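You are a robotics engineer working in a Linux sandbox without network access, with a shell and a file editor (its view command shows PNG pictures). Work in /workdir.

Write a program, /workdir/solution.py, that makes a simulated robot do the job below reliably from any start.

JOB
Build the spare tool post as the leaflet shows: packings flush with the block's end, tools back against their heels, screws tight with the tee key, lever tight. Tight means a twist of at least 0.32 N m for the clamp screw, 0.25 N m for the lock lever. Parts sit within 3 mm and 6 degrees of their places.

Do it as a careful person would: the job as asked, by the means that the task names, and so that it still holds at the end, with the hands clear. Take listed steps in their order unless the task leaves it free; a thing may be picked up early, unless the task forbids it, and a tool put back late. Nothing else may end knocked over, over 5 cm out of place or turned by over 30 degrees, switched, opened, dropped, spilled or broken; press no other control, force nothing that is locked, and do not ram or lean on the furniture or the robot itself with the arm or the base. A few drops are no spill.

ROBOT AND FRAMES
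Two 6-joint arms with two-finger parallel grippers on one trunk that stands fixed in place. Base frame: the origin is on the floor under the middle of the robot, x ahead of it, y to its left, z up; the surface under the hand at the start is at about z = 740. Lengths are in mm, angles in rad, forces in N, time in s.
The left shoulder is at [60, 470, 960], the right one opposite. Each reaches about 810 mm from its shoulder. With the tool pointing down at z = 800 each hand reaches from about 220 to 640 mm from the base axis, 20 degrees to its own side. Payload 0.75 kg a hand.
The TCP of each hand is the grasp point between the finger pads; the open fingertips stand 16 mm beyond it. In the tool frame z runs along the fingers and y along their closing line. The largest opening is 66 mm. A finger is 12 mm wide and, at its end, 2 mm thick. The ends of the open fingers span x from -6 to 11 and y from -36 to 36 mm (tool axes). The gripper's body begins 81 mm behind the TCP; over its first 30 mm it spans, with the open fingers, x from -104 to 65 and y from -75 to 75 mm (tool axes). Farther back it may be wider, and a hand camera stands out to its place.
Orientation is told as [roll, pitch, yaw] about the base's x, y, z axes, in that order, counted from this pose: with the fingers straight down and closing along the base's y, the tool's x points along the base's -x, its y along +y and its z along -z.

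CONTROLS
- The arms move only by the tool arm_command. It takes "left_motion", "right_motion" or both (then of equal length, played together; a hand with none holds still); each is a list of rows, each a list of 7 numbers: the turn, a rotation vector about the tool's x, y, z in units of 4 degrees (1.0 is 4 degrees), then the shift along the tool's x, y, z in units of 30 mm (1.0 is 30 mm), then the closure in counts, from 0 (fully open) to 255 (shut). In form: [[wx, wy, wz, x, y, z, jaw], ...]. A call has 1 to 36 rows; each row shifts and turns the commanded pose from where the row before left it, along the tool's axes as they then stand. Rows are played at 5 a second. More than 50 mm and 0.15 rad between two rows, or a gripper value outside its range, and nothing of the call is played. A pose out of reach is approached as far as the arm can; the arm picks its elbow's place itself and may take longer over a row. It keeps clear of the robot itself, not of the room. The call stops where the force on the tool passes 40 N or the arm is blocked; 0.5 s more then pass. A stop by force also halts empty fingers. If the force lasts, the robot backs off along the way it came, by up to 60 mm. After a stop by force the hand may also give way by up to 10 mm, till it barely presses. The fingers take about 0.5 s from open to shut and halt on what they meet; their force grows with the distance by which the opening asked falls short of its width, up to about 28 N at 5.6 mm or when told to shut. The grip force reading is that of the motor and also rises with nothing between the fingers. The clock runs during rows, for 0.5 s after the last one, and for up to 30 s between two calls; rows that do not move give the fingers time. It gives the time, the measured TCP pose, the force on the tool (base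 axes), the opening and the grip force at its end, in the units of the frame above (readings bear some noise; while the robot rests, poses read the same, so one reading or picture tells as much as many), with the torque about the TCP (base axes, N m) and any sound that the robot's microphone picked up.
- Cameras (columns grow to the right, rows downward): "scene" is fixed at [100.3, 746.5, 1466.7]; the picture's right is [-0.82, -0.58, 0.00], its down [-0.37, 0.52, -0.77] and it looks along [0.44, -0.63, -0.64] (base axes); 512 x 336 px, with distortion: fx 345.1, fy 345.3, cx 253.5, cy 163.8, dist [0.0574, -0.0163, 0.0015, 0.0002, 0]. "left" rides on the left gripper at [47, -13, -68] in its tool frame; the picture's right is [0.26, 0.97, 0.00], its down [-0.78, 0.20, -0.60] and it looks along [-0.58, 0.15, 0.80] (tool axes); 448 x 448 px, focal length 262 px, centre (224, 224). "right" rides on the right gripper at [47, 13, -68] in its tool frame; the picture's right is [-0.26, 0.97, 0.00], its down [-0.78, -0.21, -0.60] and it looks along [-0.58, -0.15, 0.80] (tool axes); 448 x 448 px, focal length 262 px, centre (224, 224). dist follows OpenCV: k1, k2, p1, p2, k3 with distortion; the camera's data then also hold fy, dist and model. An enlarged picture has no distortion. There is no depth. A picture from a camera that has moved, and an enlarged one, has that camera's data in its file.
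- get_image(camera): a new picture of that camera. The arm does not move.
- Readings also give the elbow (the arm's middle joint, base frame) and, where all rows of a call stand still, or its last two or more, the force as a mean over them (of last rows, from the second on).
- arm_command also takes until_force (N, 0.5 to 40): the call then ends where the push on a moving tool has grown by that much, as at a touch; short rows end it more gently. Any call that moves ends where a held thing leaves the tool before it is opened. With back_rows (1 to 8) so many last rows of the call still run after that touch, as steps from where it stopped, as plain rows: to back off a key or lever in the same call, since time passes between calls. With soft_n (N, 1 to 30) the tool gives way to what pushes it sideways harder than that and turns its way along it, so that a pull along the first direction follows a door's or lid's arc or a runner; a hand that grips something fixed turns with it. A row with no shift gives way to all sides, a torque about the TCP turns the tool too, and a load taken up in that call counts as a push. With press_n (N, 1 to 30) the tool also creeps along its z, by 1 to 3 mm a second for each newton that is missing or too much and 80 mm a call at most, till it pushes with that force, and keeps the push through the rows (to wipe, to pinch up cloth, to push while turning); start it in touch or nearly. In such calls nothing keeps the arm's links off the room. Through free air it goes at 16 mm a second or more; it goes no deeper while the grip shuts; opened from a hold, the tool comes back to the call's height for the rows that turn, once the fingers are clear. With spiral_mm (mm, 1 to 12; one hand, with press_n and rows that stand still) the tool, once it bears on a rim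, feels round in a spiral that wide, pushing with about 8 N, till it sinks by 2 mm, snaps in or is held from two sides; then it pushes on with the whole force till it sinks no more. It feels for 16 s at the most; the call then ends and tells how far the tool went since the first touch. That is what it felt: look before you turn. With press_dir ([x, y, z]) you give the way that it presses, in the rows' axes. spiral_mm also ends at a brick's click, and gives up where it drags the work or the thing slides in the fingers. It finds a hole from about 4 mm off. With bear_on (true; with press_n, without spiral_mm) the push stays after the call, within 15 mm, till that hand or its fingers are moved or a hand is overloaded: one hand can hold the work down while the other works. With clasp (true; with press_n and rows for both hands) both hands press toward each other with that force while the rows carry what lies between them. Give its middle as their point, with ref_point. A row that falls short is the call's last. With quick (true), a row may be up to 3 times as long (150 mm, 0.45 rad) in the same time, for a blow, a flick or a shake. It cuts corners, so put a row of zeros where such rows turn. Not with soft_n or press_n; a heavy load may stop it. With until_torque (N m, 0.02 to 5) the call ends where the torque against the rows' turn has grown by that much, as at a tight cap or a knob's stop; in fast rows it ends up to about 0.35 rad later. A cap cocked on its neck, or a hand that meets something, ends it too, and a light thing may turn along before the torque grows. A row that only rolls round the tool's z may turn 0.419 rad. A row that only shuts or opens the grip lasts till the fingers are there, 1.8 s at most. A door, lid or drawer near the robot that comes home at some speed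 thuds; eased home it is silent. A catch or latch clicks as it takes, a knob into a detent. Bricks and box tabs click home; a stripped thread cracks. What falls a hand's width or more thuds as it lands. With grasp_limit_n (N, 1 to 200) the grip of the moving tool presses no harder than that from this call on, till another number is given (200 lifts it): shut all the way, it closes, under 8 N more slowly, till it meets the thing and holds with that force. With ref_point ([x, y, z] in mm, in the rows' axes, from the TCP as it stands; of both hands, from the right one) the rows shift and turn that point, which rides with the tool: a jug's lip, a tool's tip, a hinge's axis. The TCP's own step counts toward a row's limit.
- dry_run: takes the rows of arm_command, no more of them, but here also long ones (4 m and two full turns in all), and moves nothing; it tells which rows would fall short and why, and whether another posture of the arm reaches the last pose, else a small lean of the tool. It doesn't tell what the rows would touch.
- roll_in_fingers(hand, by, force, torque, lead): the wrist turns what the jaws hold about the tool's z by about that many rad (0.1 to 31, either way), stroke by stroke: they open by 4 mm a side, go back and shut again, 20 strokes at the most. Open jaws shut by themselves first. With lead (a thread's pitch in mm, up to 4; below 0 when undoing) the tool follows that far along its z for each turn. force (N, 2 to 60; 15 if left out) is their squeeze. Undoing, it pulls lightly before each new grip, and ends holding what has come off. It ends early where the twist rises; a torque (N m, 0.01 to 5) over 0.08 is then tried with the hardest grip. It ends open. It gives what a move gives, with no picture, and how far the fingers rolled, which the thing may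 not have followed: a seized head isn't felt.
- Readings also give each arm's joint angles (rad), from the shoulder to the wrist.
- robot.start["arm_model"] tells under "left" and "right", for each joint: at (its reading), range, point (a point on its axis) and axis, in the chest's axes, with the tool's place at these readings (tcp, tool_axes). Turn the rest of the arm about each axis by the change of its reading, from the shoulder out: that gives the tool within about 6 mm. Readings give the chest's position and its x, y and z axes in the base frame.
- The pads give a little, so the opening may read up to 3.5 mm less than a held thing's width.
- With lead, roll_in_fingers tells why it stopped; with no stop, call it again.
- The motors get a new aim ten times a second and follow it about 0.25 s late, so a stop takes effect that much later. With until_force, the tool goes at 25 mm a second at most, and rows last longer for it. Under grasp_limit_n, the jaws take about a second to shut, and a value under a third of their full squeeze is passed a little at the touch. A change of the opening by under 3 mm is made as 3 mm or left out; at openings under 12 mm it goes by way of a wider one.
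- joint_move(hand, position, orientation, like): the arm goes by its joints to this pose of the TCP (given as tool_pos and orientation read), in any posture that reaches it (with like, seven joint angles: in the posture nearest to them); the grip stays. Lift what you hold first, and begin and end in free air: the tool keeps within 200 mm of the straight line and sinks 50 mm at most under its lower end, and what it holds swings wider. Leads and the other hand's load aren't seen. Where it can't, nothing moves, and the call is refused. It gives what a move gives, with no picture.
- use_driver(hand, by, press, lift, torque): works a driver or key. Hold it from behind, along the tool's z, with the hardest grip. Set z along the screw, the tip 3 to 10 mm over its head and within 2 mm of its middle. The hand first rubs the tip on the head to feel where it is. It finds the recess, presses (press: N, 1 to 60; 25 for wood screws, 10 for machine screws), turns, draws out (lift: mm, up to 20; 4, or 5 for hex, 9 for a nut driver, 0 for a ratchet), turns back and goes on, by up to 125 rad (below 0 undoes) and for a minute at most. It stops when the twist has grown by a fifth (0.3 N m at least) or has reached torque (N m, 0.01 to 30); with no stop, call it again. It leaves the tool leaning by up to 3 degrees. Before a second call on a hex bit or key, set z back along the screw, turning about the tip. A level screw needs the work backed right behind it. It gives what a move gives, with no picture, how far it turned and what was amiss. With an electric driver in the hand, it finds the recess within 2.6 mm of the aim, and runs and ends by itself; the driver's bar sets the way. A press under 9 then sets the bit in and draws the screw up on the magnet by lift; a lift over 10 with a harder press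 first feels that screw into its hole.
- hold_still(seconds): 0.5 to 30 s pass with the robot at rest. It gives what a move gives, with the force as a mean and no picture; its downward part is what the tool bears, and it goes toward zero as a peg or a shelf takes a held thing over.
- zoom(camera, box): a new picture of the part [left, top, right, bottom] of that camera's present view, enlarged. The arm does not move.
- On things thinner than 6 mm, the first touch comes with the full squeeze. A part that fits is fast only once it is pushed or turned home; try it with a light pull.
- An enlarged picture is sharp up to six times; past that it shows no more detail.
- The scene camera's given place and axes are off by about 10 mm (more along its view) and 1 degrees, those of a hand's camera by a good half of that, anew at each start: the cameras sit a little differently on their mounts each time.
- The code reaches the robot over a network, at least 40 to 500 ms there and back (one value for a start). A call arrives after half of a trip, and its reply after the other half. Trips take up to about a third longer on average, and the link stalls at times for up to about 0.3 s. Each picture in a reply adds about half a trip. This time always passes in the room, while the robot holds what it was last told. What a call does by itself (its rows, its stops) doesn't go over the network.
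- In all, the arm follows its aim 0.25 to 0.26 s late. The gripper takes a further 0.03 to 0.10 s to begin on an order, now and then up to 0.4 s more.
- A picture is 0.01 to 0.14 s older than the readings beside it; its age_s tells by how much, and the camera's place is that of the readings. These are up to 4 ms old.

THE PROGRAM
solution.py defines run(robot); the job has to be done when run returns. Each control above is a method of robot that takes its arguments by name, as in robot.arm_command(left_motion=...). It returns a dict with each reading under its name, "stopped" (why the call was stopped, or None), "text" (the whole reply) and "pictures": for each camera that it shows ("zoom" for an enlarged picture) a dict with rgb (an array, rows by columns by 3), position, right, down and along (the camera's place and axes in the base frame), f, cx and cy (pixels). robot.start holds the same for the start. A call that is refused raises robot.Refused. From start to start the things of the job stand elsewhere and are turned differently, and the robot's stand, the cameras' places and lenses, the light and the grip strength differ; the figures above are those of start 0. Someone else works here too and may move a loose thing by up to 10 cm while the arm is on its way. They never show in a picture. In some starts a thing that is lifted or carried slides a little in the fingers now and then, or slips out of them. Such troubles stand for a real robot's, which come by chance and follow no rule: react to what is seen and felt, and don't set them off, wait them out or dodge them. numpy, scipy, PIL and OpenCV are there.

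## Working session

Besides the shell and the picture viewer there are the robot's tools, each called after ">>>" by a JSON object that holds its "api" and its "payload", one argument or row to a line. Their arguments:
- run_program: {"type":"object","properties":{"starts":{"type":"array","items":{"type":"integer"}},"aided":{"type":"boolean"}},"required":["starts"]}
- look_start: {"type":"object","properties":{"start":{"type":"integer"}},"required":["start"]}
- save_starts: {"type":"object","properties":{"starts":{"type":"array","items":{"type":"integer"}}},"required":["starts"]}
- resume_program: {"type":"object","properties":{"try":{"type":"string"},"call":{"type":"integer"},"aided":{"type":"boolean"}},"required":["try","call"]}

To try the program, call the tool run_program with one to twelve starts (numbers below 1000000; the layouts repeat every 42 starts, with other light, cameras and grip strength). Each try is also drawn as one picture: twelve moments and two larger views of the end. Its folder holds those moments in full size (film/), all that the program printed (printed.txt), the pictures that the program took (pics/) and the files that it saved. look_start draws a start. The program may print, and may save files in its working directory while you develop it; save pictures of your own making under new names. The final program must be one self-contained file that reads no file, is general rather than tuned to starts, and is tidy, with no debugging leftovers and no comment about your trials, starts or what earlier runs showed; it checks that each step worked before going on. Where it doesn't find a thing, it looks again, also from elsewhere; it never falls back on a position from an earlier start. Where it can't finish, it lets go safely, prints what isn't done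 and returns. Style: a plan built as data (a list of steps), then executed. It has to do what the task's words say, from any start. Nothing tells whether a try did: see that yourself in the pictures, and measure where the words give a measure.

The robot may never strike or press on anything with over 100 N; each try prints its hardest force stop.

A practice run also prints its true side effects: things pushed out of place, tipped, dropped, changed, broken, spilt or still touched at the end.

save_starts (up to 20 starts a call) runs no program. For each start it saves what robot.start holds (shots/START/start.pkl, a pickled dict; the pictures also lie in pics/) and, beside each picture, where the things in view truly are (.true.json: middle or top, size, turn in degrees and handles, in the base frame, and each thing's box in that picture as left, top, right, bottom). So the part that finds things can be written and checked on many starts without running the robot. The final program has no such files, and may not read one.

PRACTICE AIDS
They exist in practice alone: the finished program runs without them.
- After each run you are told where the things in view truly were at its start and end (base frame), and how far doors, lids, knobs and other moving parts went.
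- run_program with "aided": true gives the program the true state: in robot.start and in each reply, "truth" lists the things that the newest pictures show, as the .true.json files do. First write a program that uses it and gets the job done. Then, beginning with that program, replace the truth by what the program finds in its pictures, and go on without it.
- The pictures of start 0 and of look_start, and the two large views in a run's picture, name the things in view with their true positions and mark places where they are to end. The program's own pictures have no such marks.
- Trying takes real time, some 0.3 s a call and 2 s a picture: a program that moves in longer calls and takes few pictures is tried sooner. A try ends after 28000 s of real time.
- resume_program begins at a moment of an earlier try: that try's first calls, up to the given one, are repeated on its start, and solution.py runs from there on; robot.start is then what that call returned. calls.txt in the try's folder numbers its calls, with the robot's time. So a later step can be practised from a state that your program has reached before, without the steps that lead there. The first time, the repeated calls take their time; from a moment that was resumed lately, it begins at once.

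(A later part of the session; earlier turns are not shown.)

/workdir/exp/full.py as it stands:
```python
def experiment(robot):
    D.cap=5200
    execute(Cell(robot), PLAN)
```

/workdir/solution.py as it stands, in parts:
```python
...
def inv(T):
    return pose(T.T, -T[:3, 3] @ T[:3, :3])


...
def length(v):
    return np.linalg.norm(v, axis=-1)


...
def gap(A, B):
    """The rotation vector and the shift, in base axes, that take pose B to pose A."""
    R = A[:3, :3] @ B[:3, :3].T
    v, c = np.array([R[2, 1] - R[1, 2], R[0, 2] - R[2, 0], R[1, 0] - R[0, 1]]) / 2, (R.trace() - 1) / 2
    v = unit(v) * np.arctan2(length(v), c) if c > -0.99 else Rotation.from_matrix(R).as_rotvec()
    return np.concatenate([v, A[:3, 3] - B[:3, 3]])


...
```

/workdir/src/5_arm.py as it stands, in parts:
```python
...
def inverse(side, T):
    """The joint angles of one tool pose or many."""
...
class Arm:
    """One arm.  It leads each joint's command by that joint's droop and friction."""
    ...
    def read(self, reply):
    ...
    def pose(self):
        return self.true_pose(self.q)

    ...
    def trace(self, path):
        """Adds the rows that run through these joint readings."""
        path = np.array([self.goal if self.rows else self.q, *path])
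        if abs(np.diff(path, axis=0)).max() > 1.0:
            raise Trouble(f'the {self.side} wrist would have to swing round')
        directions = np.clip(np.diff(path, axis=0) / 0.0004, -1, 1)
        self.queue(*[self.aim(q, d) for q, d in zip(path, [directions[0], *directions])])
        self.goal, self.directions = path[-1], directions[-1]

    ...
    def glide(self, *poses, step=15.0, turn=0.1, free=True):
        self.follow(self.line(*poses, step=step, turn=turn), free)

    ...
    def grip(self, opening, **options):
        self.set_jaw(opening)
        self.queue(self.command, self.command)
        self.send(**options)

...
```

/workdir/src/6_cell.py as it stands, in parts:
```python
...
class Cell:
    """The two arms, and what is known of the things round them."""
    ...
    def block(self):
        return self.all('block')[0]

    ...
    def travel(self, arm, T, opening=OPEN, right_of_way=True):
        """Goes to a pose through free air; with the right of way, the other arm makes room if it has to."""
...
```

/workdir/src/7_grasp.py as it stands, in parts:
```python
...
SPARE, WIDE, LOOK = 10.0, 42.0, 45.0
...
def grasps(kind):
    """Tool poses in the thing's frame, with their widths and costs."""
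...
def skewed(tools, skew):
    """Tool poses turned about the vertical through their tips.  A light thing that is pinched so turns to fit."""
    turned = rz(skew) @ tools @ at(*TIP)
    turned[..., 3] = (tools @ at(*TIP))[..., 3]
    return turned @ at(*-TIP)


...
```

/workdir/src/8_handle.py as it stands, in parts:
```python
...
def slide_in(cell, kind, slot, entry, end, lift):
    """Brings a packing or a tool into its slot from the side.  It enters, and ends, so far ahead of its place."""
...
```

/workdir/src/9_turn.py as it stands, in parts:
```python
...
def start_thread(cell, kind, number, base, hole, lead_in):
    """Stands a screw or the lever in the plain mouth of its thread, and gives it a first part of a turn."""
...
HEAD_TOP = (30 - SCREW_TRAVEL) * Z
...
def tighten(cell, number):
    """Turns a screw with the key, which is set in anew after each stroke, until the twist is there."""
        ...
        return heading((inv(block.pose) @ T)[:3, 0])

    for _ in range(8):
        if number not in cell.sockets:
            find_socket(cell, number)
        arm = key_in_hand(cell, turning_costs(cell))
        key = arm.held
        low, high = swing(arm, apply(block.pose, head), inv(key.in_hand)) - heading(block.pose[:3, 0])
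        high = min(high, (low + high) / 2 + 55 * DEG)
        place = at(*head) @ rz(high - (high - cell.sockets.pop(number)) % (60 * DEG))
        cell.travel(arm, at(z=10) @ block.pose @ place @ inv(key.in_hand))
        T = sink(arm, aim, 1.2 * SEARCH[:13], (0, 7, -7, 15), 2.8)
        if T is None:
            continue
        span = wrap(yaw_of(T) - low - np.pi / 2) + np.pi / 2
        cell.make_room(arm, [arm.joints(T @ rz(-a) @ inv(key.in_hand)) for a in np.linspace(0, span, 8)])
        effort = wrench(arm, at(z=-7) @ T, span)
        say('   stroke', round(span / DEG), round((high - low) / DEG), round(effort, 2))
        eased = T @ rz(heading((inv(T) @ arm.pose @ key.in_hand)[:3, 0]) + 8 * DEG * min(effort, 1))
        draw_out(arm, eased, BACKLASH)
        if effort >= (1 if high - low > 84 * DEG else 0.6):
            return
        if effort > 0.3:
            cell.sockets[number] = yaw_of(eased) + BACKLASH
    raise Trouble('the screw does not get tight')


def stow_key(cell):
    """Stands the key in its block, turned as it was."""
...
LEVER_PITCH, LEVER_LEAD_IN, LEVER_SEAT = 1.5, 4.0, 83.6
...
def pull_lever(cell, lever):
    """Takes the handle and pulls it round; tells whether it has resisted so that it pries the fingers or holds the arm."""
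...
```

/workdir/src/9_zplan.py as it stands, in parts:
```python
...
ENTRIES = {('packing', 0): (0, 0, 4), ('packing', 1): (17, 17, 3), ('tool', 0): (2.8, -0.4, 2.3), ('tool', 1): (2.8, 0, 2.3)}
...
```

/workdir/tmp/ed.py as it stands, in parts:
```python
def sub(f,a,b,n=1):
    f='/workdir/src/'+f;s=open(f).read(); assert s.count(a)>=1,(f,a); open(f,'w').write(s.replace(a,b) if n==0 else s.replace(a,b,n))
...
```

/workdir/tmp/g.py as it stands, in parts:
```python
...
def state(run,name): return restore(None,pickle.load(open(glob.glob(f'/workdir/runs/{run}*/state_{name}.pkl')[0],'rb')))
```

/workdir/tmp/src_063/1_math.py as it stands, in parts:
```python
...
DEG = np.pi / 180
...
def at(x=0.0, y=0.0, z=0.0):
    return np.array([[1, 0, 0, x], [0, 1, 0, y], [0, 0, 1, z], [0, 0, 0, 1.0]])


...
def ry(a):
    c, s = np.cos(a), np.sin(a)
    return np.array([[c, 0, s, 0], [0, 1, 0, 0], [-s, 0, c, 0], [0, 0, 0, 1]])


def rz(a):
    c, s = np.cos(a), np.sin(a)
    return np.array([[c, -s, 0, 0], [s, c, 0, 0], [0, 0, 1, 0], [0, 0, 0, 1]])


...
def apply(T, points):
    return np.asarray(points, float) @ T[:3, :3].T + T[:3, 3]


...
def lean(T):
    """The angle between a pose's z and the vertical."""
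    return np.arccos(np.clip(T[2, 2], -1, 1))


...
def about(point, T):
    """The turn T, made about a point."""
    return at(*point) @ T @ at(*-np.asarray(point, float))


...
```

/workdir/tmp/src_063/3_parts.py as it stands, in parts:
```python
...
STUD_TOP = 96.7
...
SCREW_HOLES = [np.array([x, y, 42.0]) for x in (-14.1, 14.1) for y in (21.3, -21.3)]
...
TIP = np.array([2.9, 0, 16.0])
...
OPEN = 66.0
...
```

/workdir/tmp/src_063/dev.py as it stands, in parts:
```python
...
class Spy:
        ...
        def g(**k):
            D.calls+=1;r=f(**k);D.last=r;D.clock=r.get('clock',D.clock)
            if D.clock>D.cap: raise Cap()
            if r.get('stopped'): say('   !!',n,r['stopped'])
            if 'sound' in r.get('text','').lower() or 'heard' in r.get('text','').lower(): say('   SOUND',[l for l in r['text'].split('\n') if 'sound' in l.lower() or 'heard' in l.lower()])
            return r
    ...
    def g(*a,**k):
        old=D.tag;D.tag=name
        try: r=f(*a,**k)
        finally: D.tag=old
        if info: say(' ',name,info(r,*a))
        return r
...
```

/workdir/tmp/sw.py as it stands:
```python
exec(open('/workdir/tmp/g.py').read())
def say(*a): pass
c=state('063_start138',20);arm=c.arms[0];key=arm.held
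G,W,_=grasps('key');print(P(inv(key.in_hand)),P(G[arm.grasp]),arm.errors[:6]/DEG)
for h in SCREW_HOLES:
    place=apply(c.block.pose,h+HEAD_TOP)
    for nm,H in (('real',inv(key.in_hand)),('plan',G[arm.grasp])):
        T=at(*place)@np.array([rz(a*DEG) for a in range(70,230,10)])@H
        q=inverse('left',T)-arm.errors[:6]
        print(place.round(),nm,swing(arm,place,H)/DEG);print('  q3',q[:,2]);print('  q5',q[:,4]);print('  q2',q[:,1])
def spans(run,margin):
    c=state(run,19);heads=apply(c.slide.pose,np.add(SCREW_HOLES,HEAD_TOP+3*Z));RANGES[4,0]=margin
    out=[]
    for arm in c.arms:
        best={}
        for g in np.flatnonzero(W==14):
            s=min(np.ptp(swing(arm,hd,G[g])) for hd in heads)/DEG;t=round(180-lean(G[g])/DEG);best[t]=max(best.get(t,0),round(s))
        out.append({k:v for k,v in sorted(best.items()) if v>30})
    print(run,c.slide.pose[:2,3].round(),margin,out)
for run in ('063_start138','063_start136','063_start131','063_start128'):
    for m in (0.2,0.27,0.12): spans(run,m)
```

```bash
cd /workdir; sed -i 's/else 0.6):/else 0.58):/' src/9_turn.py; ./build.sh exp/full.py; python tmp/undef.py solution.py; python tmp/sw.py 2>&1 | cut -c1-220
```

```text
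2696 solution.py
unused T in swept
unused z in genexpr
unused u in paints
unused v in paints
unused points in best_shift
unused shape in shows_colours
unused T in shows_colours
unused colours in shows_colours
unused corners in both_fingers
unused opening in both_fingers
unused skin in is_taken
unused middle in confirm
unused T in rolled_to_nose
unused views in turned_to_hole
unused step in line
unused turn in line
unused robot in __init__
unused but in standing
unused rise in free_way
unused floor in free_way
unused errors in residuals
unused slide in residuals
unused centre in calibrate
unused swing in calibrate
unused tilt in calibrate
unused roll in calibrate
unused distance in calibrate
unused kind in all
unused height in flipped
unused distance in draw_near
unused toward in draw_near
unused tilts in meeting_places
unused points in meeting_places
unused costs in __init__
unused arm in __init__
unused kind in swung_out
unused web in swung_out
unused short in push_flush
unused tilt in push_flush
unused z in plan_strokes
unused azimuths in crank
unused as_held in lay_down
unused ix in state_of
unused c in lambda
unused r in lambda
unused c in lambda
unused a in lambda
unused r in lambda
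unused c in lambda
unused a in lambda
unused t in lambda
unused b in lambda
unused c in shots
unused pt in shots
unused r in shots
unused name in tr
unused near in tr
unused r in tr
unused near in ktr
unused n in parts
never used: {'shots', 'resume', 'tighten', 'os', 'put_in_screw', 'run', 'seen', 'sys'}
[-6.7 0.3 102.2 | -178.9 52.5 -178.5] [-5.4 0.0 105.8 | 180.0 52.5 180.0] [ 0.09  0.45 -0.6  -0.66  0.99  1.8 ]
[546.  51. 861.] real [260. 375.]
  q3 [0.21 0.21 0.21 0.21 0.21 0.21 0.21 0.21 0.21 0.21 0.21 0.21 0.21 0.21 0.21 0.21]
  q5 [2.12 2.23 2.33 2.42 2.51 2.57 2.61 2.62 2.61 2.56 2.49 2.41 2.31 2.21 2.1  1.98]
  q2 [1.19 1.2  1.2  1.21 1.21 1.21 1.21 1.21 1.21 1.21 1.21 1.21 1.2  1.2  1.19 1.19]
[546.  51. 861.] plan [260. 375.]
  q3 [0.21 0.21 0.21 0.21 0.21 0.21 0.21 0.21 0.21 0.21 0.21 0.21 0.21 0.21 0.21 0.21]
  q5 [2.12 2.23 2.33 2.43 2.51 2.57 2.61 2.63 2.61 2.56 2.5  2.41 2.32 2.21 2.1  1.98]
  q2 [1.19 1.19 1.2  1.2  1.2  1.21 1.21 1.21 1.21 1.21 1.2  1.2  1.2  1.19 1.19 1.18]
[547.   9. 861.] real [270. 365.]
  q3 [0.21 0.21 0.21 0.21 0.21 0.21 0.21 0.21 0.21 0.21 0.21 0.21 0.21 0.21 0.21 0.21]
  q5 [2.14 2.25 2.35 2.44 2.52 2.58 2.61 2.62 2.59 2.54 2.47 2.38 2.28 2.17 2.05 1.93]
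  q2 [1.2  1.21 1.21 1.21 1.22 1.22 1.22 1.22 1.22 1.22 1.21 1.21 1.21 1.2  1.2  1.19]
[547.   9. 861.] plan [270. 365.]
  q3 [0.21 0.21 0.21 0.21 0.21 0.21 0.21 0.21 0.21 0.21 0.21 0.21 0.21 0.21 0.21 0.21]
  q5 [2.14 2.25 2.35 2.44 2.52 2.58 2.62 2.62 2.59 2.54 2.47 2.38 2.28 2.17 2.06 1.94]
  q2 [1.2  1.2  1.21 1.21 1.21 1.21 1.21 1.21 1.21 1.21 1.21 1.21 1.2  1.2  1.19 1.19]
[574.  52. 861.] real [270. 370.]
  q3 [0.21 0.21 0.21 0.21 0.21 0.21 0.21 0.21 0.21 0.21 0.21 0.21 0.21 0.21 0.21 0.21]
  q5 [2.09 2.2  2.31 2.4  2.49 2.56 2.6  2.62 2.61 2.57 2.5  2.42 2.32 2.22 2.11 1.99]
  q2 [1.2  1.2  1.21 1.21 1.21 1.21 1.22 1.22 1.22 1.21 1.21 1.21 1.21 1.2  1.2  1.19]
[574.  52. 861.] plan [270. 370.]
  q3 [0.21 0.21 0.21 0.21 0.21 0.21 0.21 0.21 0.21 0.21 0.21 0.21 0.21 0.21 0.21 0.21]
  q5 [2.09 2.2  2.31 2.41 2.49 2.56 2.61 2.62 2.61 2.57 2.5  2.42 2.33 2.22 2.11 1.99]
  q2 [1.19 1.2  1.2  1.21 1.21 1.21 1.21 1.21 1.21 1.21 1.21 1.21 1.2  1.2  1.19 1.19]
[575.  10. 861.] real [280. 355.]
  q3 [0.21 0.21 0.21 0.21 0.21 0.21 0.21 0.21 0.21 0.21 0.21 0.21 0.21 0.21 0.21 0.21]
  q5 [2.11 2.22 2.33 2.42 2.5  2.57 2.6  2.61 2.59 2.54 2.47 2.39 2.29 2.18 2.07 1.95]
  q2 [1.2  1.21 1.21 1.22 1.22 1.22 1.22 1.22 1.22 1.22 1.22 1.21 1.21 1.21 1.2  1.2 ]
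[575.  10. 861.] plan [280. 355.]
  q3 [0.21 0.21 0.21 0.21 0.21 0.21 0.21 0.21 0.21 0.21 0.21 0.21 0.21 0.21 0.21 0.21]
  q5 [2.11 2.22 2.33 2.42 2.51 2.57 2.61 2.62 2.6  2.55 2.48 2.39 2.29 2.18 2.07 1.95]
  q2 [1.2  1.2  1.21 1.21 1.21 1.22 1.22 1.22 1.22 1.21 1.21 1.21 1.21 1.2  1.2  1.19]
063_start138 [560.  31.] 0.2 [{45: 60, 52: 75, 60: 35, 68: 35, 75: 45, 82: 45, 90: 45, 97: 35, 98: 35}, {60: 35}]
063_start138 [560.  31.] 0.27 [{45: 60, 52: 50, 75: 45, 82: 45, 90: 45, 97: 35, 98: 35}, {}]
063_start138 [560.  31.] 0.12 [{45: 60, 52: 75, 60: 40, 68: 40, 75: 45, 82: 45, 90: 45, 97: 35, 98: 35}, {60: 35}]
063_start136 [461.  38.] 0.2 [{22: 75, 30: 105, 38: 120, 45: 125, 52: 60, 60: 55, 68: 60, 75: 65, 82: 65, 90: 60, 97: 60, 98: 55}, {38: 55, 45: 75, 52: 95, 60: 45, 68: 45, 75: 50, 82: 50, 90: 45, 97: 45, 98: 40}]
063_start136 [461.  38.] 0.27 [{22: 75, 30: 105, 38: 120, 45: 125, 52: 55, 60: 50, 68: 55, 75: 65, 82: 65, 90: 60, 97: 60, 98: 55}, {38: 55, 45: 75, 52: 60, 60: 40, 68: 40, 75: 50, 82: 50, 90: 45, 97: 45, 98: 40}]
063_start136 [461.  38.] 0.12 [{22: 75, 30: 105, 38: 120, 45: 125, 52: 65, 60: 60, 68: 60, 75: 65, 82: 65, 90: 60, 97: 60, 98: 55}, {38: 55, 45: 75, 52: 95, 60: 45, 68: 45, 75: 50, 82: 50, 90: 45, 97: 45, 98: 40}]
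063_start131 [513. -18.] 0.2 [{45: 55, 52: 75, 60: 35, 68: 35, 75: 40, 82: 45, 90: 40, 97: 40, 98: 35}, {38: 65, 45: 90, 52: 100, 60: 45, 68: 45, 75: 50, 82: 50, 90: 45, 97: 45, 98: 45}]
063_start131 [513. -18.] 0.27 [{45: 55, 52: 50, 75: 40, 82: 45, 90: 40, 97: 40, 98: 35}, {38: 65, 45: 90, 52: 55, 60: 40, 68: 45, 75: 50, 82: 50, 90: 45, 97: 45, 98: 45}]
063_start131 [513. -18.] 0.12 [{45: 55, 52: 75, 60: 40, 68: 40, 75: 40, 82: 45, 90: 40, 97: 40, 98: 35}, {38: 65, 45: 90, 52: 100, 60: 50, 68: 50, 75: 50, 82: 50, 90: 45, 97: 45, 98: 45}]
063_start128 [459.  83.] 0.2 [{15: 110, 22: 135, 30: 145, 38: 150, 45: 150, 52: 70, 60: 70, 68: 75, 75: 70, 82: 70, 90: 70, 97: 65, 98: 60}, {52: 60, 60: 35, 75: 40, 82: 40, 90: 40}]
063_start128 [459.  83.] 0.27 [{15: 110, 22: 135, 30: 145, 38: 150, 45: 150, 52: 65, 60: 65, 68: 75, 75: 70, 82: 70, 90: 70, 97: 65, 98: 60}, {52: 60, 75: 35, 82: 40, 90: 40}]
063_start128 [459.  83.] 0.12 [{15: 110, 22: 135, 30: 145, 38: 150, 45: 150, 52: 75, 60: 75, 68: 75, 75: 70, 82: 70, 90: 70, 97: 65, 98: 60}, {52: 60, 60: 35, 68: 35, 75: 40, 82: 40, 90: 40}]
```

```bash
cd /workdir; grep -n -B6 -A3 "TROUBLE" runs/063_start138/log.txt | cut -c1-200 | head -40; grep -n "out of reach" runs/063_start138/log.txt | cut -c1-150; cat tmp/mv.py
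```

```text
16- 104   240s   gauge [[('slide', np.float64(0.47), 214), ('sleeve', np.float64(0.66), 282), ('sleeve', np.float64(0.66), 282)], [('slide', np.float64(0.57), 360), ('sleeve', np.float64(0.66), 282), 
17- 104   240s    released (rot [ 0.01 -0.1   0.  ] mm [ 0.62 -0.3   1.04]) ([560.0, 30.0, 818.0], 170.0, 0)
18- 104   240s == kept 3
19- 104   240s ##### put the ring on
20- 108   252s    look ring 1.67 [648.4 206.3 739.9 | -0.1 -0.1 -83.4]
21- 108   252s   inspect ring True [648.4 206.3 739.9 | -0.1 -0.1 -83.4] (rot [-0.03  0.1   6.92] mm [ 0.15  0.26 -0.13])
22: 110   263s    TROUBLE Traceback (most recent call last):
23-  File "solution.py", line 2487, in attempt
24-    action(*arguments)
25-    ~~~~~~^^^^^^^^^^^^
--
423-1632  3522s   gauge [[('slide', 0.0, 0), ('block', np.float64(0.8), 133), ('block', 0.0, 0), ('key', np.float64(0.72), 208)], [('slide', np.float64(0.85), 98), ('block', np.float64(0.8), 133), ('b
424-1632  3522s     (rot [-0.51 -0.27  1.28] mm [-2.74 -1.15  6.58]) block[560, 29, 823]y86t0 screw[576, 49, 844]y147t0 e key[573, 49, 921]y162t1
425-1636  3530s    peck [-0.   -2.04  0.  ] [-0.25  0.21  2.75] (rot [ 0.19 -0.61 -0.09] mm [ 0.6   0.14 -3.15])
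426-1637  3532s       wrench 6 [-0.4, 1.8, 0.1] [-0.13, -0.13, -0.22] 13.0
427-1638  3534s       wrench 12 [-1.0, 3.1, -0.1] [-0.14, -0.21, -0.14] 13.0
428-1639  3535s       wrench 18 [0.8, 0.2, -0.1] [-0.09, 0.05, -0.07] 13.0
429:1641  3538s    TROUBLE Traceback (most recent call last):
430-  File "solution.py", line 2487, in attempt
431-    action(*arguments)
432-    ~~~~~~^^^^^^^^^^^^
449:<run_path>.Stop: the left arm was stopped: a pose is out of reach
exec(open('/workdir/tmp/g.py').read())
M=pickle.load(open(glob.glob(f'/workdir/runs/{sys.argv[1]}/moves.pkl' if 'start' in sys.argv[1] else f'/workdir/runs/{sys.argv[1]}*/moves.pkl')[0],'rb'))
a,b=map(int,sys.argv[2:4]);I=lambda v:' '.join(f'{x*1000:.0f}' for x in v);F=lambda v,n=1:' '.join(f'{x:.{n}f}' for x in v)
for m in M:
    if a<=m['call']<=b:
        s=m['side'];g=gap(forward(s,m['path'][-1]),forward(s,m['q']))
        print(m['call'],s[0],m['tag'],len(m['path']),'q',F(m['q'],2),'| short',I(m['path'][-1]-m['q']),'| mm',F(g[3:]),'| lead',I(m['lead']),'| F',F(m['W'][3:],0),'T',F(m['W'][:3]))
```

```bash
cd /workdir; python tmp/mv.py 063_start138 1634 1643; sed -n 1640,1643p runs/063_start138/calls.txt | cut -c1-600
```

```text
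1634 l  1 q 0.82 0.60 1.34 -1.12 0.45 1.29 | short -2 1 -0 2 -1 0 | mm 0.6 0.7 -1.0 | lead -1 5 0 -12 -2 9 | F 0 -1 -1 T -0.0 -0.1 -0.1
1635 l  1 q 0.81 0.60 1.34 -1.12 0.46 1.30 | short 0 2 -2 0 0 -2 | mm 0.2 -0.4 -0.2 | lead -1 6 0 -11 -2 9 | F 1 -0 -2 T -0.1 -0.0 -0.2
1636 l  7 q 0.82 0.61 1.35 -1.17 0.45 1.34 | short -3 6 -2 15 -4 -7 | mm 0.5 0.2 -3.7 | lead -1 6 0 -11 -2 9 | F 1 0 1 T 0.1 -0.1 0.1
1637 l  2 q 0.78 0.58 1.40 -1.14 0.32 1.26 | short 0 9 -7 12 2 -16 | mm 0.7 -0.9 -3.5 | lead -1 6 0 -11 -2 9 | F -0 2 0 T -0.1 -0.1 -0.2
1638 l  2 q 0.74 0.56 1.43 -1.02 0.20 1.07 | short -1 9 -5 6 0 -2 | mm 1.1 -0.4 -3.8 | lead -1 6 0 -11 -2 9 | F -1 3 -0 T -0.1 -0.2 -0.1
1639 l  2 q 0.71 0.56 1.44 -0.60 0.10 0.59 | short -1 4 1 42 1 -42 | mm -0.4 0.2 -3.8 | lead -1 6 0 -11 -2 9 | F 1 0 -0 T -0.1 0.1 -0.1
1641 l  2 q 0.68 0.56 1.43 0.12 0.10 -0.18 | short -16 7 3 435 4 -452 | mm 1.4 1.4 -3.8 | lead -1 6 0 -11 -2 9 | F 0 0 -1 T -0.3 -0.2 -0.0
1642 l  5 q 0.82 0.60 1.24 -0.84 0.58 1.03 | short -0 1 5 -11 -4 14 | mm 0.3 0.4 -1.7 | lead 0 0 0 0 0 0 | F -0 0 -1 T 0.0 0.1 0.1
1640 3536.7 s arm_command
1641 3537.5 s joint_move
1642 3540.2 s arm_command
1643 3541.3 s arm_command
```

```bash
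cd /workdir; python tmp/mv.py 063_start138 1362 2200 | awk '{ if ($10<0.26) printf "%s:%s ", $1,$10 }'; echo; python - <<'EOF'
exec(open('/workdir/tmp/g.py').read())
def say(*a): pass
c=state('063_start138',20);arm=c.arms[0];key=arm.held
G,W,_=grasps('key');H0=G[arm.grasp]
for tilt in (-7.5,-5,-3.75,-2,0,2):
  for dz in (3,-7):
    H=H0@about(TIP,ry(tilt*DEG))
    out=[]
    for h in SCREW_HOLES:
        place=apply(c.block.pose,h+HEAD_TOP+dz*Z)
        T=at(*place)@np.array([rz(a*DEG) for a in range(250,390,2)])@H
        q=inverse('left',T)-arm.errors[:6]
        ok=q[:,2]>0.66
        out.append((int(ok.sum()*2),round(q[ok,4].min(),2),int((q[:,2]>0.55).sum()*2)))
    print(round(180-lean(H)/DEG,1),dz,out)
EOF
```

```text
1375:-0.02 1377:-1.94 1378:-1.72 1381:-1.71 1382:-1.72 1383:-1.72 1384:-1.72 1385:-1.72 1386:-1.73 1387:-1.73 1388:-1.73 1391:-1.94 1392:0.03 1393:-0.46 1397:-0.46 1398:-0.46 1399:-0.46 1400:-0.45 1401:-0.46 1402:-0.46 1403:-0.48 1404:-0.49 1405:-0.83 1406:-1.03 1407:-1.17 1408:-1.27 1409:-1.33 1410:-1.37 1411:-1.39 1412:-1.40 1413:-1.41 1414:-1.42 1415:-1.43 1416:-1.42 1417:-1.42 1418:-1.34 1419:0.03 1461:0.08 1462:-0.38 1463:-0.72 1464:-0.82 1465:-0.89 1466:-0.96 1467:-1.02 1468:-1.08 1469:-1.11 1470:-0.55 1514:0.04 1515:-0.53 1516:-0.86 1517:-1.07 1518:-1.21 1519:-1.31 1520:-1.37 1521:-1.40 1522:-1.42 1523:-1.43 1524:-1.37 1641:-0.18 1644:0.03 1645:-0.02 1646:0.01 1648:-1.16 1650:0.03 1651:-1.26 1655:-1.31 1656:-1.32 1657:-1.33 1658:-1.31 1659:-1.31 1660:-1.32 1661:-1.37 1662:-1.38 1663:-1.45 1664:-1.50 1665:-1.52 1666:-1.53 1667:-1.53 1668:-1.53 1669:-1.52 1670:-1.52 1671:-1.50 1672:0.03 1767:-1.45 1772:-1.41 1773:-1.42 1774:-1.41 1775:-1.42 1776:-1.42 1777:-1.45 1778:-1.47 1779:-1.46 1780:-1.46 1781:-1.43 1782:-1.41 1785:-1.40 1786:-1.41 1787:-1.41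 1788:-1.43 1789:-1.44 1790:-1.44 1791:-1.44 1792:-1.40 1793:0.03 1853:-0.05 1854:-0.24 1855:-0.42 1856:-0.60 1857:-0.73 1858:-0.84 1873:0.17 1874:-0.25 1875:-0.63 1876:-0.88 1877:-1.04 1878:-1.14 1879:-1.22 1880:-1.26 1881:-1.28 1882:-1.21 1894:0.20 1895:-0.20 1896:-0.54 1897:-0.82 1898:-0.99 1899:-1.12 1900:-1.20 1901:-1.25 1902:-1.27 1903:-1.21 1918:0.03 1919:-0.31 1920:-0.62 1921:-0.83 1922:-1.00 1923:-1.10 1924:-1.17 1925:-1.21 1926:-1.21 1927:-1.13 1942:0.01 1943:-0.09 1944:-0.20 1945:-0.30 1946:-0.39 1947:-0.48 1948:-0.55 1949:0.15 1955:-1.69 1956:-1.94 1959:-1.96 1960:-1.95 1961:-1.95 1962:-1.95 1965:-1.66 1966:-0.01 1986:-0.03 1990:0.03 1991:-1.28 1994:-1.33 1995:-1.33 1996:-1.33 1997:-1.34 1998:-1.35 2000:-1.39 2002:-1.33 
60.0 3 [(124, np.float64(0.06), 128), (106, np.float64(0.12), 110), (112, np.float64(0.1), 116), (92, np.float64(0.18), 98)]
60.0 -7 [(126, np.float64(0.03), 132), (108, np.float64(0.1), 112), (112, np.float64(0.08), 116), (94, np.float64(0.15), 98)]
57.5 3 [(124, np.float64(0.13), 128), (104, np.float64(0.2), 108), (108, np.float64(0.18), 114), (90, np.float64(0.26), 94)]
57.5 -7 [(124, np.float64(0.1), 128), (104, np.float64(0.17), 110), (112, np.float64(0.15), 116), (90, np.float64(0.23), 94)]
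56.3 3 [(124, np.float64(0.17), 128), (102, np.float64(0.24), 108), (108, np.float64(0.22), 112), (86, np.float64(0.29), 94)]
56.3 -7 [(124, np.float64(0.14), 128), (104, np.float64(0.21), 108), (108, np.float64(0.19), 116), (90, np.float64(0.27), 94)]
54.5 3 [(120, np.float64(0.22), 126), (100, np.float64(0.29), 106), (108, np.float64(0.27), 112), (84, np.float64(0.35), 90)]
54.5 -7 [(124, np.float64(0.2), 128), (102, np.float64(0.27), 106), (108, np.float64(0.25), 112), (86, np.float64(0.32), 92)]
52.5 3 [(120, np.float64(0.28), 124), (98, np.float64(0.36), 102), (104, np.float64(0.33), 108), (82, np.float64(0.42), 86)]
52.5 -7 [(120, np.float64(0.26), 126), (100, np.float64(0.33), 104), (104, np.float64(0.31), 112), (82, np.float64(0.39), 90)]
50.5 3 [(116, np.float64(0.35), 122), (94, np.float64(0.42), 100), (100, np.float64(0.4), 108), (78, np.float64(0.48), 82)]
50.5 -7 [(120, np.float64(0.32), 124), (96, np.float64(0.39), 102), (104, np.float64(0.37), 108), (78, np.float64(0.46), 86)]
```

```bash
cd /workdir; cat > tmp/e1.py <<'EOF'
import sys; sys.path.insert(0,'tmp')
from ed import *
sub('9_turn.py','''        high = min(high, (low + high) / 2 + 55 * DEG)
''','''        if high - low < 67 * DEG and length(gap(inv(key.in_hand), grasps('key')[0][arm.grasp])[:3]) > 2.5 * DEG:
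            stow_key(cell)
            continue
        high = min(high, (low + high) / 2 + 55 * DEG)
''')
sub('5_arm.py','''        directions = np.clip(np.diff(path, axis=0) / 0.0004, -1, 1)
''','''        pieces = [np.linspace(a, b, int(abs(b - a).max() / 0.2) + 2)[1:] for a, b in zip(path, path[1:])]
        path = np.concatenate([path[:1], *pieces])
        directions = np.clip(np.diff(path, axis=0) / 0.0004, -1, 1)
''')
EOF
python tmp/e1.py; ./build.sh exp/full.py; python tmp/undef.py solution.py | grep -v "^unused"; (while true; do free -m | awk 'NR==2{print $3,$7}' >> tmp/mem.log; sleep 60; done) > /dev/null 2>&1 &
```

```text
2701 solution.py
never used: {'shots', 'tighten', 'seen', 'sys', 'os', 'run', 'put_in_screw', 'resume'}
```

```bash
cd /workdir; cat tmp/g.py; cat > tmp/mock.py <<'EOF'
exec(open('/workdir/tmp/g.py').read())
def say(*a): print(*[str(x)[:100] for x in a])
def send(self,**k):
    self.rows=[]
    if self.goal is not None: self.q=self.goal.copy()
    self.opening=max(self.width-1 if self.held else 0,OPEN*(1-self.jaw/255))
Arm.send=send
Arm.resync=lambda s:None
def gauge(cell,arm,thing,base,guesses=()):
    if thing is arm.held: thing.pose=arm.pose@thing.in_hand
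    return []
def remeasure(*a): return True
def ktr(*a): return ''
def parts(): return ''
def tr(*a): return ''
def find_socket(cell,n): cell.sockets[n]=0.3
def close_on(cell,arm,thing,T,g,skew=0.0):
    G_, width = (column[g] for column in grasps(thing.kind)[:2])
    cell.travel(arm, skewed(T @ G_, skew) @ at(z=-LOOK), 42);arm.glide(skewed(T@G_,skew))
    arm.held, arm.grasp, arm.width, thing.in_hand = thing, g, width, inv(G_);arm.grip(0)
def find_in_hand(*a): pass
Cell.inspect=lambda s,t:True
Cell.view=lambda *a:None
Cell.aimed=lambda *a:None
def prep(run,n):
    c=state(run,n)
    for a in c.arms: a.reply={a.side+'_ft_torque':[0,0,0.6],a.side+'_contact_force':[0,0,0]};a.goal=None
    return c
EOF
cat > tmp/t1.py <<'EOF'
exec(open('/workdir/tmp/mock.py').read())
c=prep('063_start138',20);tighten(c,1)
c=prep('063_start131',5)
for k in ENTRIES: slide_in(c,*k,*ENTRIES[k])
EOF
time python tmp/t1.py 2>&1 | grep -v wrench | cut -c1-160 | tail -50
```

```text
import sys,glob;sys.path.insert(0,'/workdir/tmp')
exec(''.join(open(f).read() for f in sorted(glob.glob('/workdir/src/[0-9]_*.py'))))
import pickle
from mont import mont
np.set_printoptions(precision=2,suppress=True,linewidth=200)
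def P(T): return f"[{T[0,3]:.1f} {T[1,3]:.1f} {T[2,3]:.1f} | "+' '.join(f'{a:.1f}' for a in Rotation.from_matrix(T[:3,:3]).as_euler('xyz',degrees=True))+']'
def load(run):
    f=glob.glob(f'/workdir/runs/{run}/log.pkl')[0];L=pickle.load(open(f,'rb'))
    if L and 'at' in L[0]:
        b=np.memmap(f.replace('log.pkl','views.bin'),np.uint8,'r')
        for l in L: l['png']=b[l['at'][0]:sum(l['at'])]
    return L
def mk(l,cam=None):
    v=View(dict(rgb=cv2.imdecode(l['png'],1),f=l['f'],cx=l['c'][0],cy=l['c'][1]),l['camera'] if cam is None else cam,[(finger_shape(round(l['opening'])),l['pose'])]);v.log=l;return v
def draw(view,items,scale=1.5,gamma=.7,flip=True):
    im=cv2.resize((255*(view.rgb/255)**gamma).astype(np.uint8),None,fx=scale,fy=scale,interpolation=cv2.INTER_CUBIC)
    for k,(sh,T) in enumerate(items):
        for u in view.outline(sh,T,5)[1]: cv2.circle(im,tuple(np.round(((u+.5)*scale-.5)*8).astype(int)),7,[(0,255,255),(255,255,0),(255,0,255),(0,255,0)][k%4],-1,cv2.LINE_AA,3)
    return np.ascontiguousarray(im[::-1,::-1]) if flip else im
_d=open('/workdir/src/dev.py').read()
exec('def restore'+_d.split('def restore')[1].split('def run')[0].replace("D.calls=s['call'];",""))
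def state(run,name): return restore(None,pickle.load(open(glob.glob(f'/workdir/runs/{run}*/state_{name}.pkl')[0],'rb')))
   spans [75. 35.]
Traceback (most recent call last):
  File "/workdir/tmp/t1.py", line 2, in <module>
    c=prep('063_start138',20);tighten(c,1)
                              ~~~~~~~^^^^^
  File "<string>", line 2270, in tighten
  File "<string>", line 2209, in sink
  File "<string>", line 2252, in aim
NameError: name 'G' is not defined
real	0m1.807s
user	0m2.093s
sys	0m0.054s
```

```bash
cd /workdir; cat >> tmp/mock.py <<'EOF'
def G(A,B): g=gap(A,B);return f"(rot {g[:3]/DEG} mm {g[3:]})"
def FT(a): return 0,0
EOF
time python tmp/t1.py 2>&1 | grep -v wrench | cut -c1-160 | tail -50
```

```text
   spans [75. 35.]
    (rot [ 0.  0. -0.] mm [-0.  0. 10.]) 
   peck [0. 0. 0.] [-0.   0.   2.5] (rot [0.44 0.56 0.15] mm [-1.5   1.38 -7.  ])
   stroke 77 95 0.67
   spans [75. 35.]
    (rot [ 0.  0. -0.] mm [-0.  0. 10.]) 
   peck [0. 0. 0.] [-0.   0.   2.5] (rot [0.44 0.56 0.15] mm [-1.51  1.36 -7.  ])
   stroke 77 95 0.67
   spans [75. 35.]
    (rot [ 0.  0. -0.] mm [-0.  0. 10.]) 
   peck [0. 0. 0.] [-0.   0.   2.5] (rot [0.44 0.56 0.15] mm [-1.51  1.36 -7.  ])
   stroke 77 95 0.67
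   spans [75. 35.]
    (rot [ 0.  0. -0.] mm [-0.  0. 10.]) 
   peck [0. 0. 0.] [-0.   0.   2.5] (rot [0.44 0.56 0.15] mm [-1.51  1.36 -7.  ])
   stroke 77 95 0.67
   spans [75. 35.]
    (rot [ 0.  0. -0.] mm [-0.  0. 10.]) 
   peck [0. 0. 0.] [-0.   0.   2.5] (rot [0.44 0.56 0.15] mm [-1.51  1.36 -7.  ])
   stroke 77 95 0.67
   spans [75. 35.]
    (rot [ 0.  0. -0.] mm [-0.  0. 10.]) 
   peck [0. 0. 0.] [-0.   0.   2.5] (rot [0.44 0.56 0.15] mm [-1.51  1.36 -7.  ])
   stroke 77 95 0.67
   spans [75. 35.]
    (rot [ 0.  0. -0.] mm [-0.  0. 10.]) 
   peck [0. 0. 0.] [-0.   0.   2.5] (rot [0.44 0.56 0.15] mm [-1.51  1.36 -7.  ])
   stroke 77 95 0.67
   spans [75. 35.]
    (rot [ 0.  0. -0.] mm [-0.  0. 10.]) 
   peck [0. 0. 0.] [-0.   0.   2.5] (rot [0.44 0.56 0.15] mm [-1.51  1.36 -7.  ])
   stroke 77 95 0.67
Traceback (most recent call last):
  File "/workdir/tmp/t1.py", line 2, in <module>
    c=prep('063_start138',20);tighten(c,1)
                              ~~~~~~~^^^^^
  File "<string>", line 2283, in tighten
Trouble: the screw does not get tight
real	0m4.727s
user	0m6.241s
sys	0m0.066s
```

```bash
cd /workdir; cat > tmp/t1.py <<'EOF'
exec(open('/workdir/tmp/mock.py').read())
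for r in ('063_start131','063_start138','063_start128'):
    c=prep(r,5)
    for k in ENTRIES: slide_in(c,*k,*ENTRIES[k])
c=prep('063_start131',27);start_thread(c,'lever',0,c.slide,STUD_TOP*Z,LEVER_LEAD_IN)
c=prep('063_start131',28);pull_lever(c,c.fitted['lever',0])
c=prep('063_start131',23);stow_key(c)
EOF
time python tmp/t1.py 2>&1 | grep -v -e wrench -e step -e lined| cut -c1-160 | tail -40
```

```text
   inside (rot [-0.96 -0.11 -0.75] mm [-0.01  0.16 -0.01])
   inside (rot [ 0.32 -0.31  0.19] mm [-0.03 -0.12  0.06])
   off packing 0 [-0.   0.2  0. ] 
   inside (rot [-0.57  0.09 -0.7 ] mm [ 0.05  0.11 -0.03])
   off packing 1 [17.   0.2 -0. ] 
   inside (rot [0.6  0.07 0.47] mm [ 0.13 -0.22  0.12])
   inside (rot [-0.32 -0.32 -0.25] mm [-0.12  0.08 -0.03])
   inside (rot [ 0.58 -0.02  0.68] mm [-0.07 -0.12  0.06])
   off packing 0 [-0.   0.2  0. ] 
   inside (rot [-0.5  -0.44 -0.27] mm [-0.13  0.13  0.01])
   off packing 1 [17.   0.2  0. ] 
   inside (rot [0.69 0.28 0.96] mm [ 0.01 -0.16  0.04])
   inside (rot [-0.3  -0.22 -0.04] mm [0.   0.03 0.01])
   inside (rot [1.04 0.08 0.4 ] mm [ 0.02 -0.16 -0.02])
   off packing 0 [-0.   0.2 -0. ] 
   inside (rot [-0.28 -0.15 -0.11] mm [0.01 0.04 0.04])
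   off packing 1 [17.   0.2 -0. ] 
   inside (rot [0.87 0.03 0.57] mm [ 0.01 -0.14 -0.01])
   over [-0.  0. -0.] [ -0.  -0. -13.]
   in (rot [-0.  0.  0.] mm [-0. -0. -5.])
   started (rot [ -0.   0. -48.] mm [-0. -0. -6.]) 
      pull 8 0.0 0.6 (rot [-0.  0. -0.] mm [-0. -0. -0.]) 0 0 7.800000000000001
      pull 16 0.0 0.6 (rot [-0.  0. -0.] mm [-0. -0. -0.]) 0 0 7.800000000000001
      pull 24 0.0 0.6 (rot [-0.  0. -0.] mm [-0. -0. -0.]) 0 0 7.800000000000001
      pull 32 0.0 0.6 (rot [-0.  0. -0.] mm [-0. -0. -0.]) 0 0 7.800000000000001
      pull 40 0.0 0.6 (rot [-0.  0. -0.] mm [-0. -0. -0.]) 0 0 7.800000000000001
      pull 48 0.0 0.6 (rot [-0.  0. -0.] mm [-0. -0. -0.]) 0 0 7.800000000000001
      pull 56 0.0 0.6 (rot [-0.  0. -0.] mm [-0. -0. -0.]) 0 0 7.800000000000001
      pull 64 0.0 0.6 (rot [-0.  0. -0.] mm [-0. -0. -0.]) 0 0 7.800000000000001
      pull 72 0.0 0.6 (rot [-0.  0. -0.] mm [-0. -0. -0.]) 0 0 7.800000000000001
   pulled [-0.1 -0.0 83.7 | -0.8 0.2 -120.1] 
Traceback (most recent call last):
  File "/workdir/tmp/t1.py", line 7, in <module>
    c=prep('063_start131',23);stow_key(c)
                              ~~~~~~~~^^^
  File "<string>", line 2306, in stow_key
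AttributeError: 'NoneType' object has no attribute 'slid'
real	0m23.069s
user	0m36.994s
sys	0m0.628s
```

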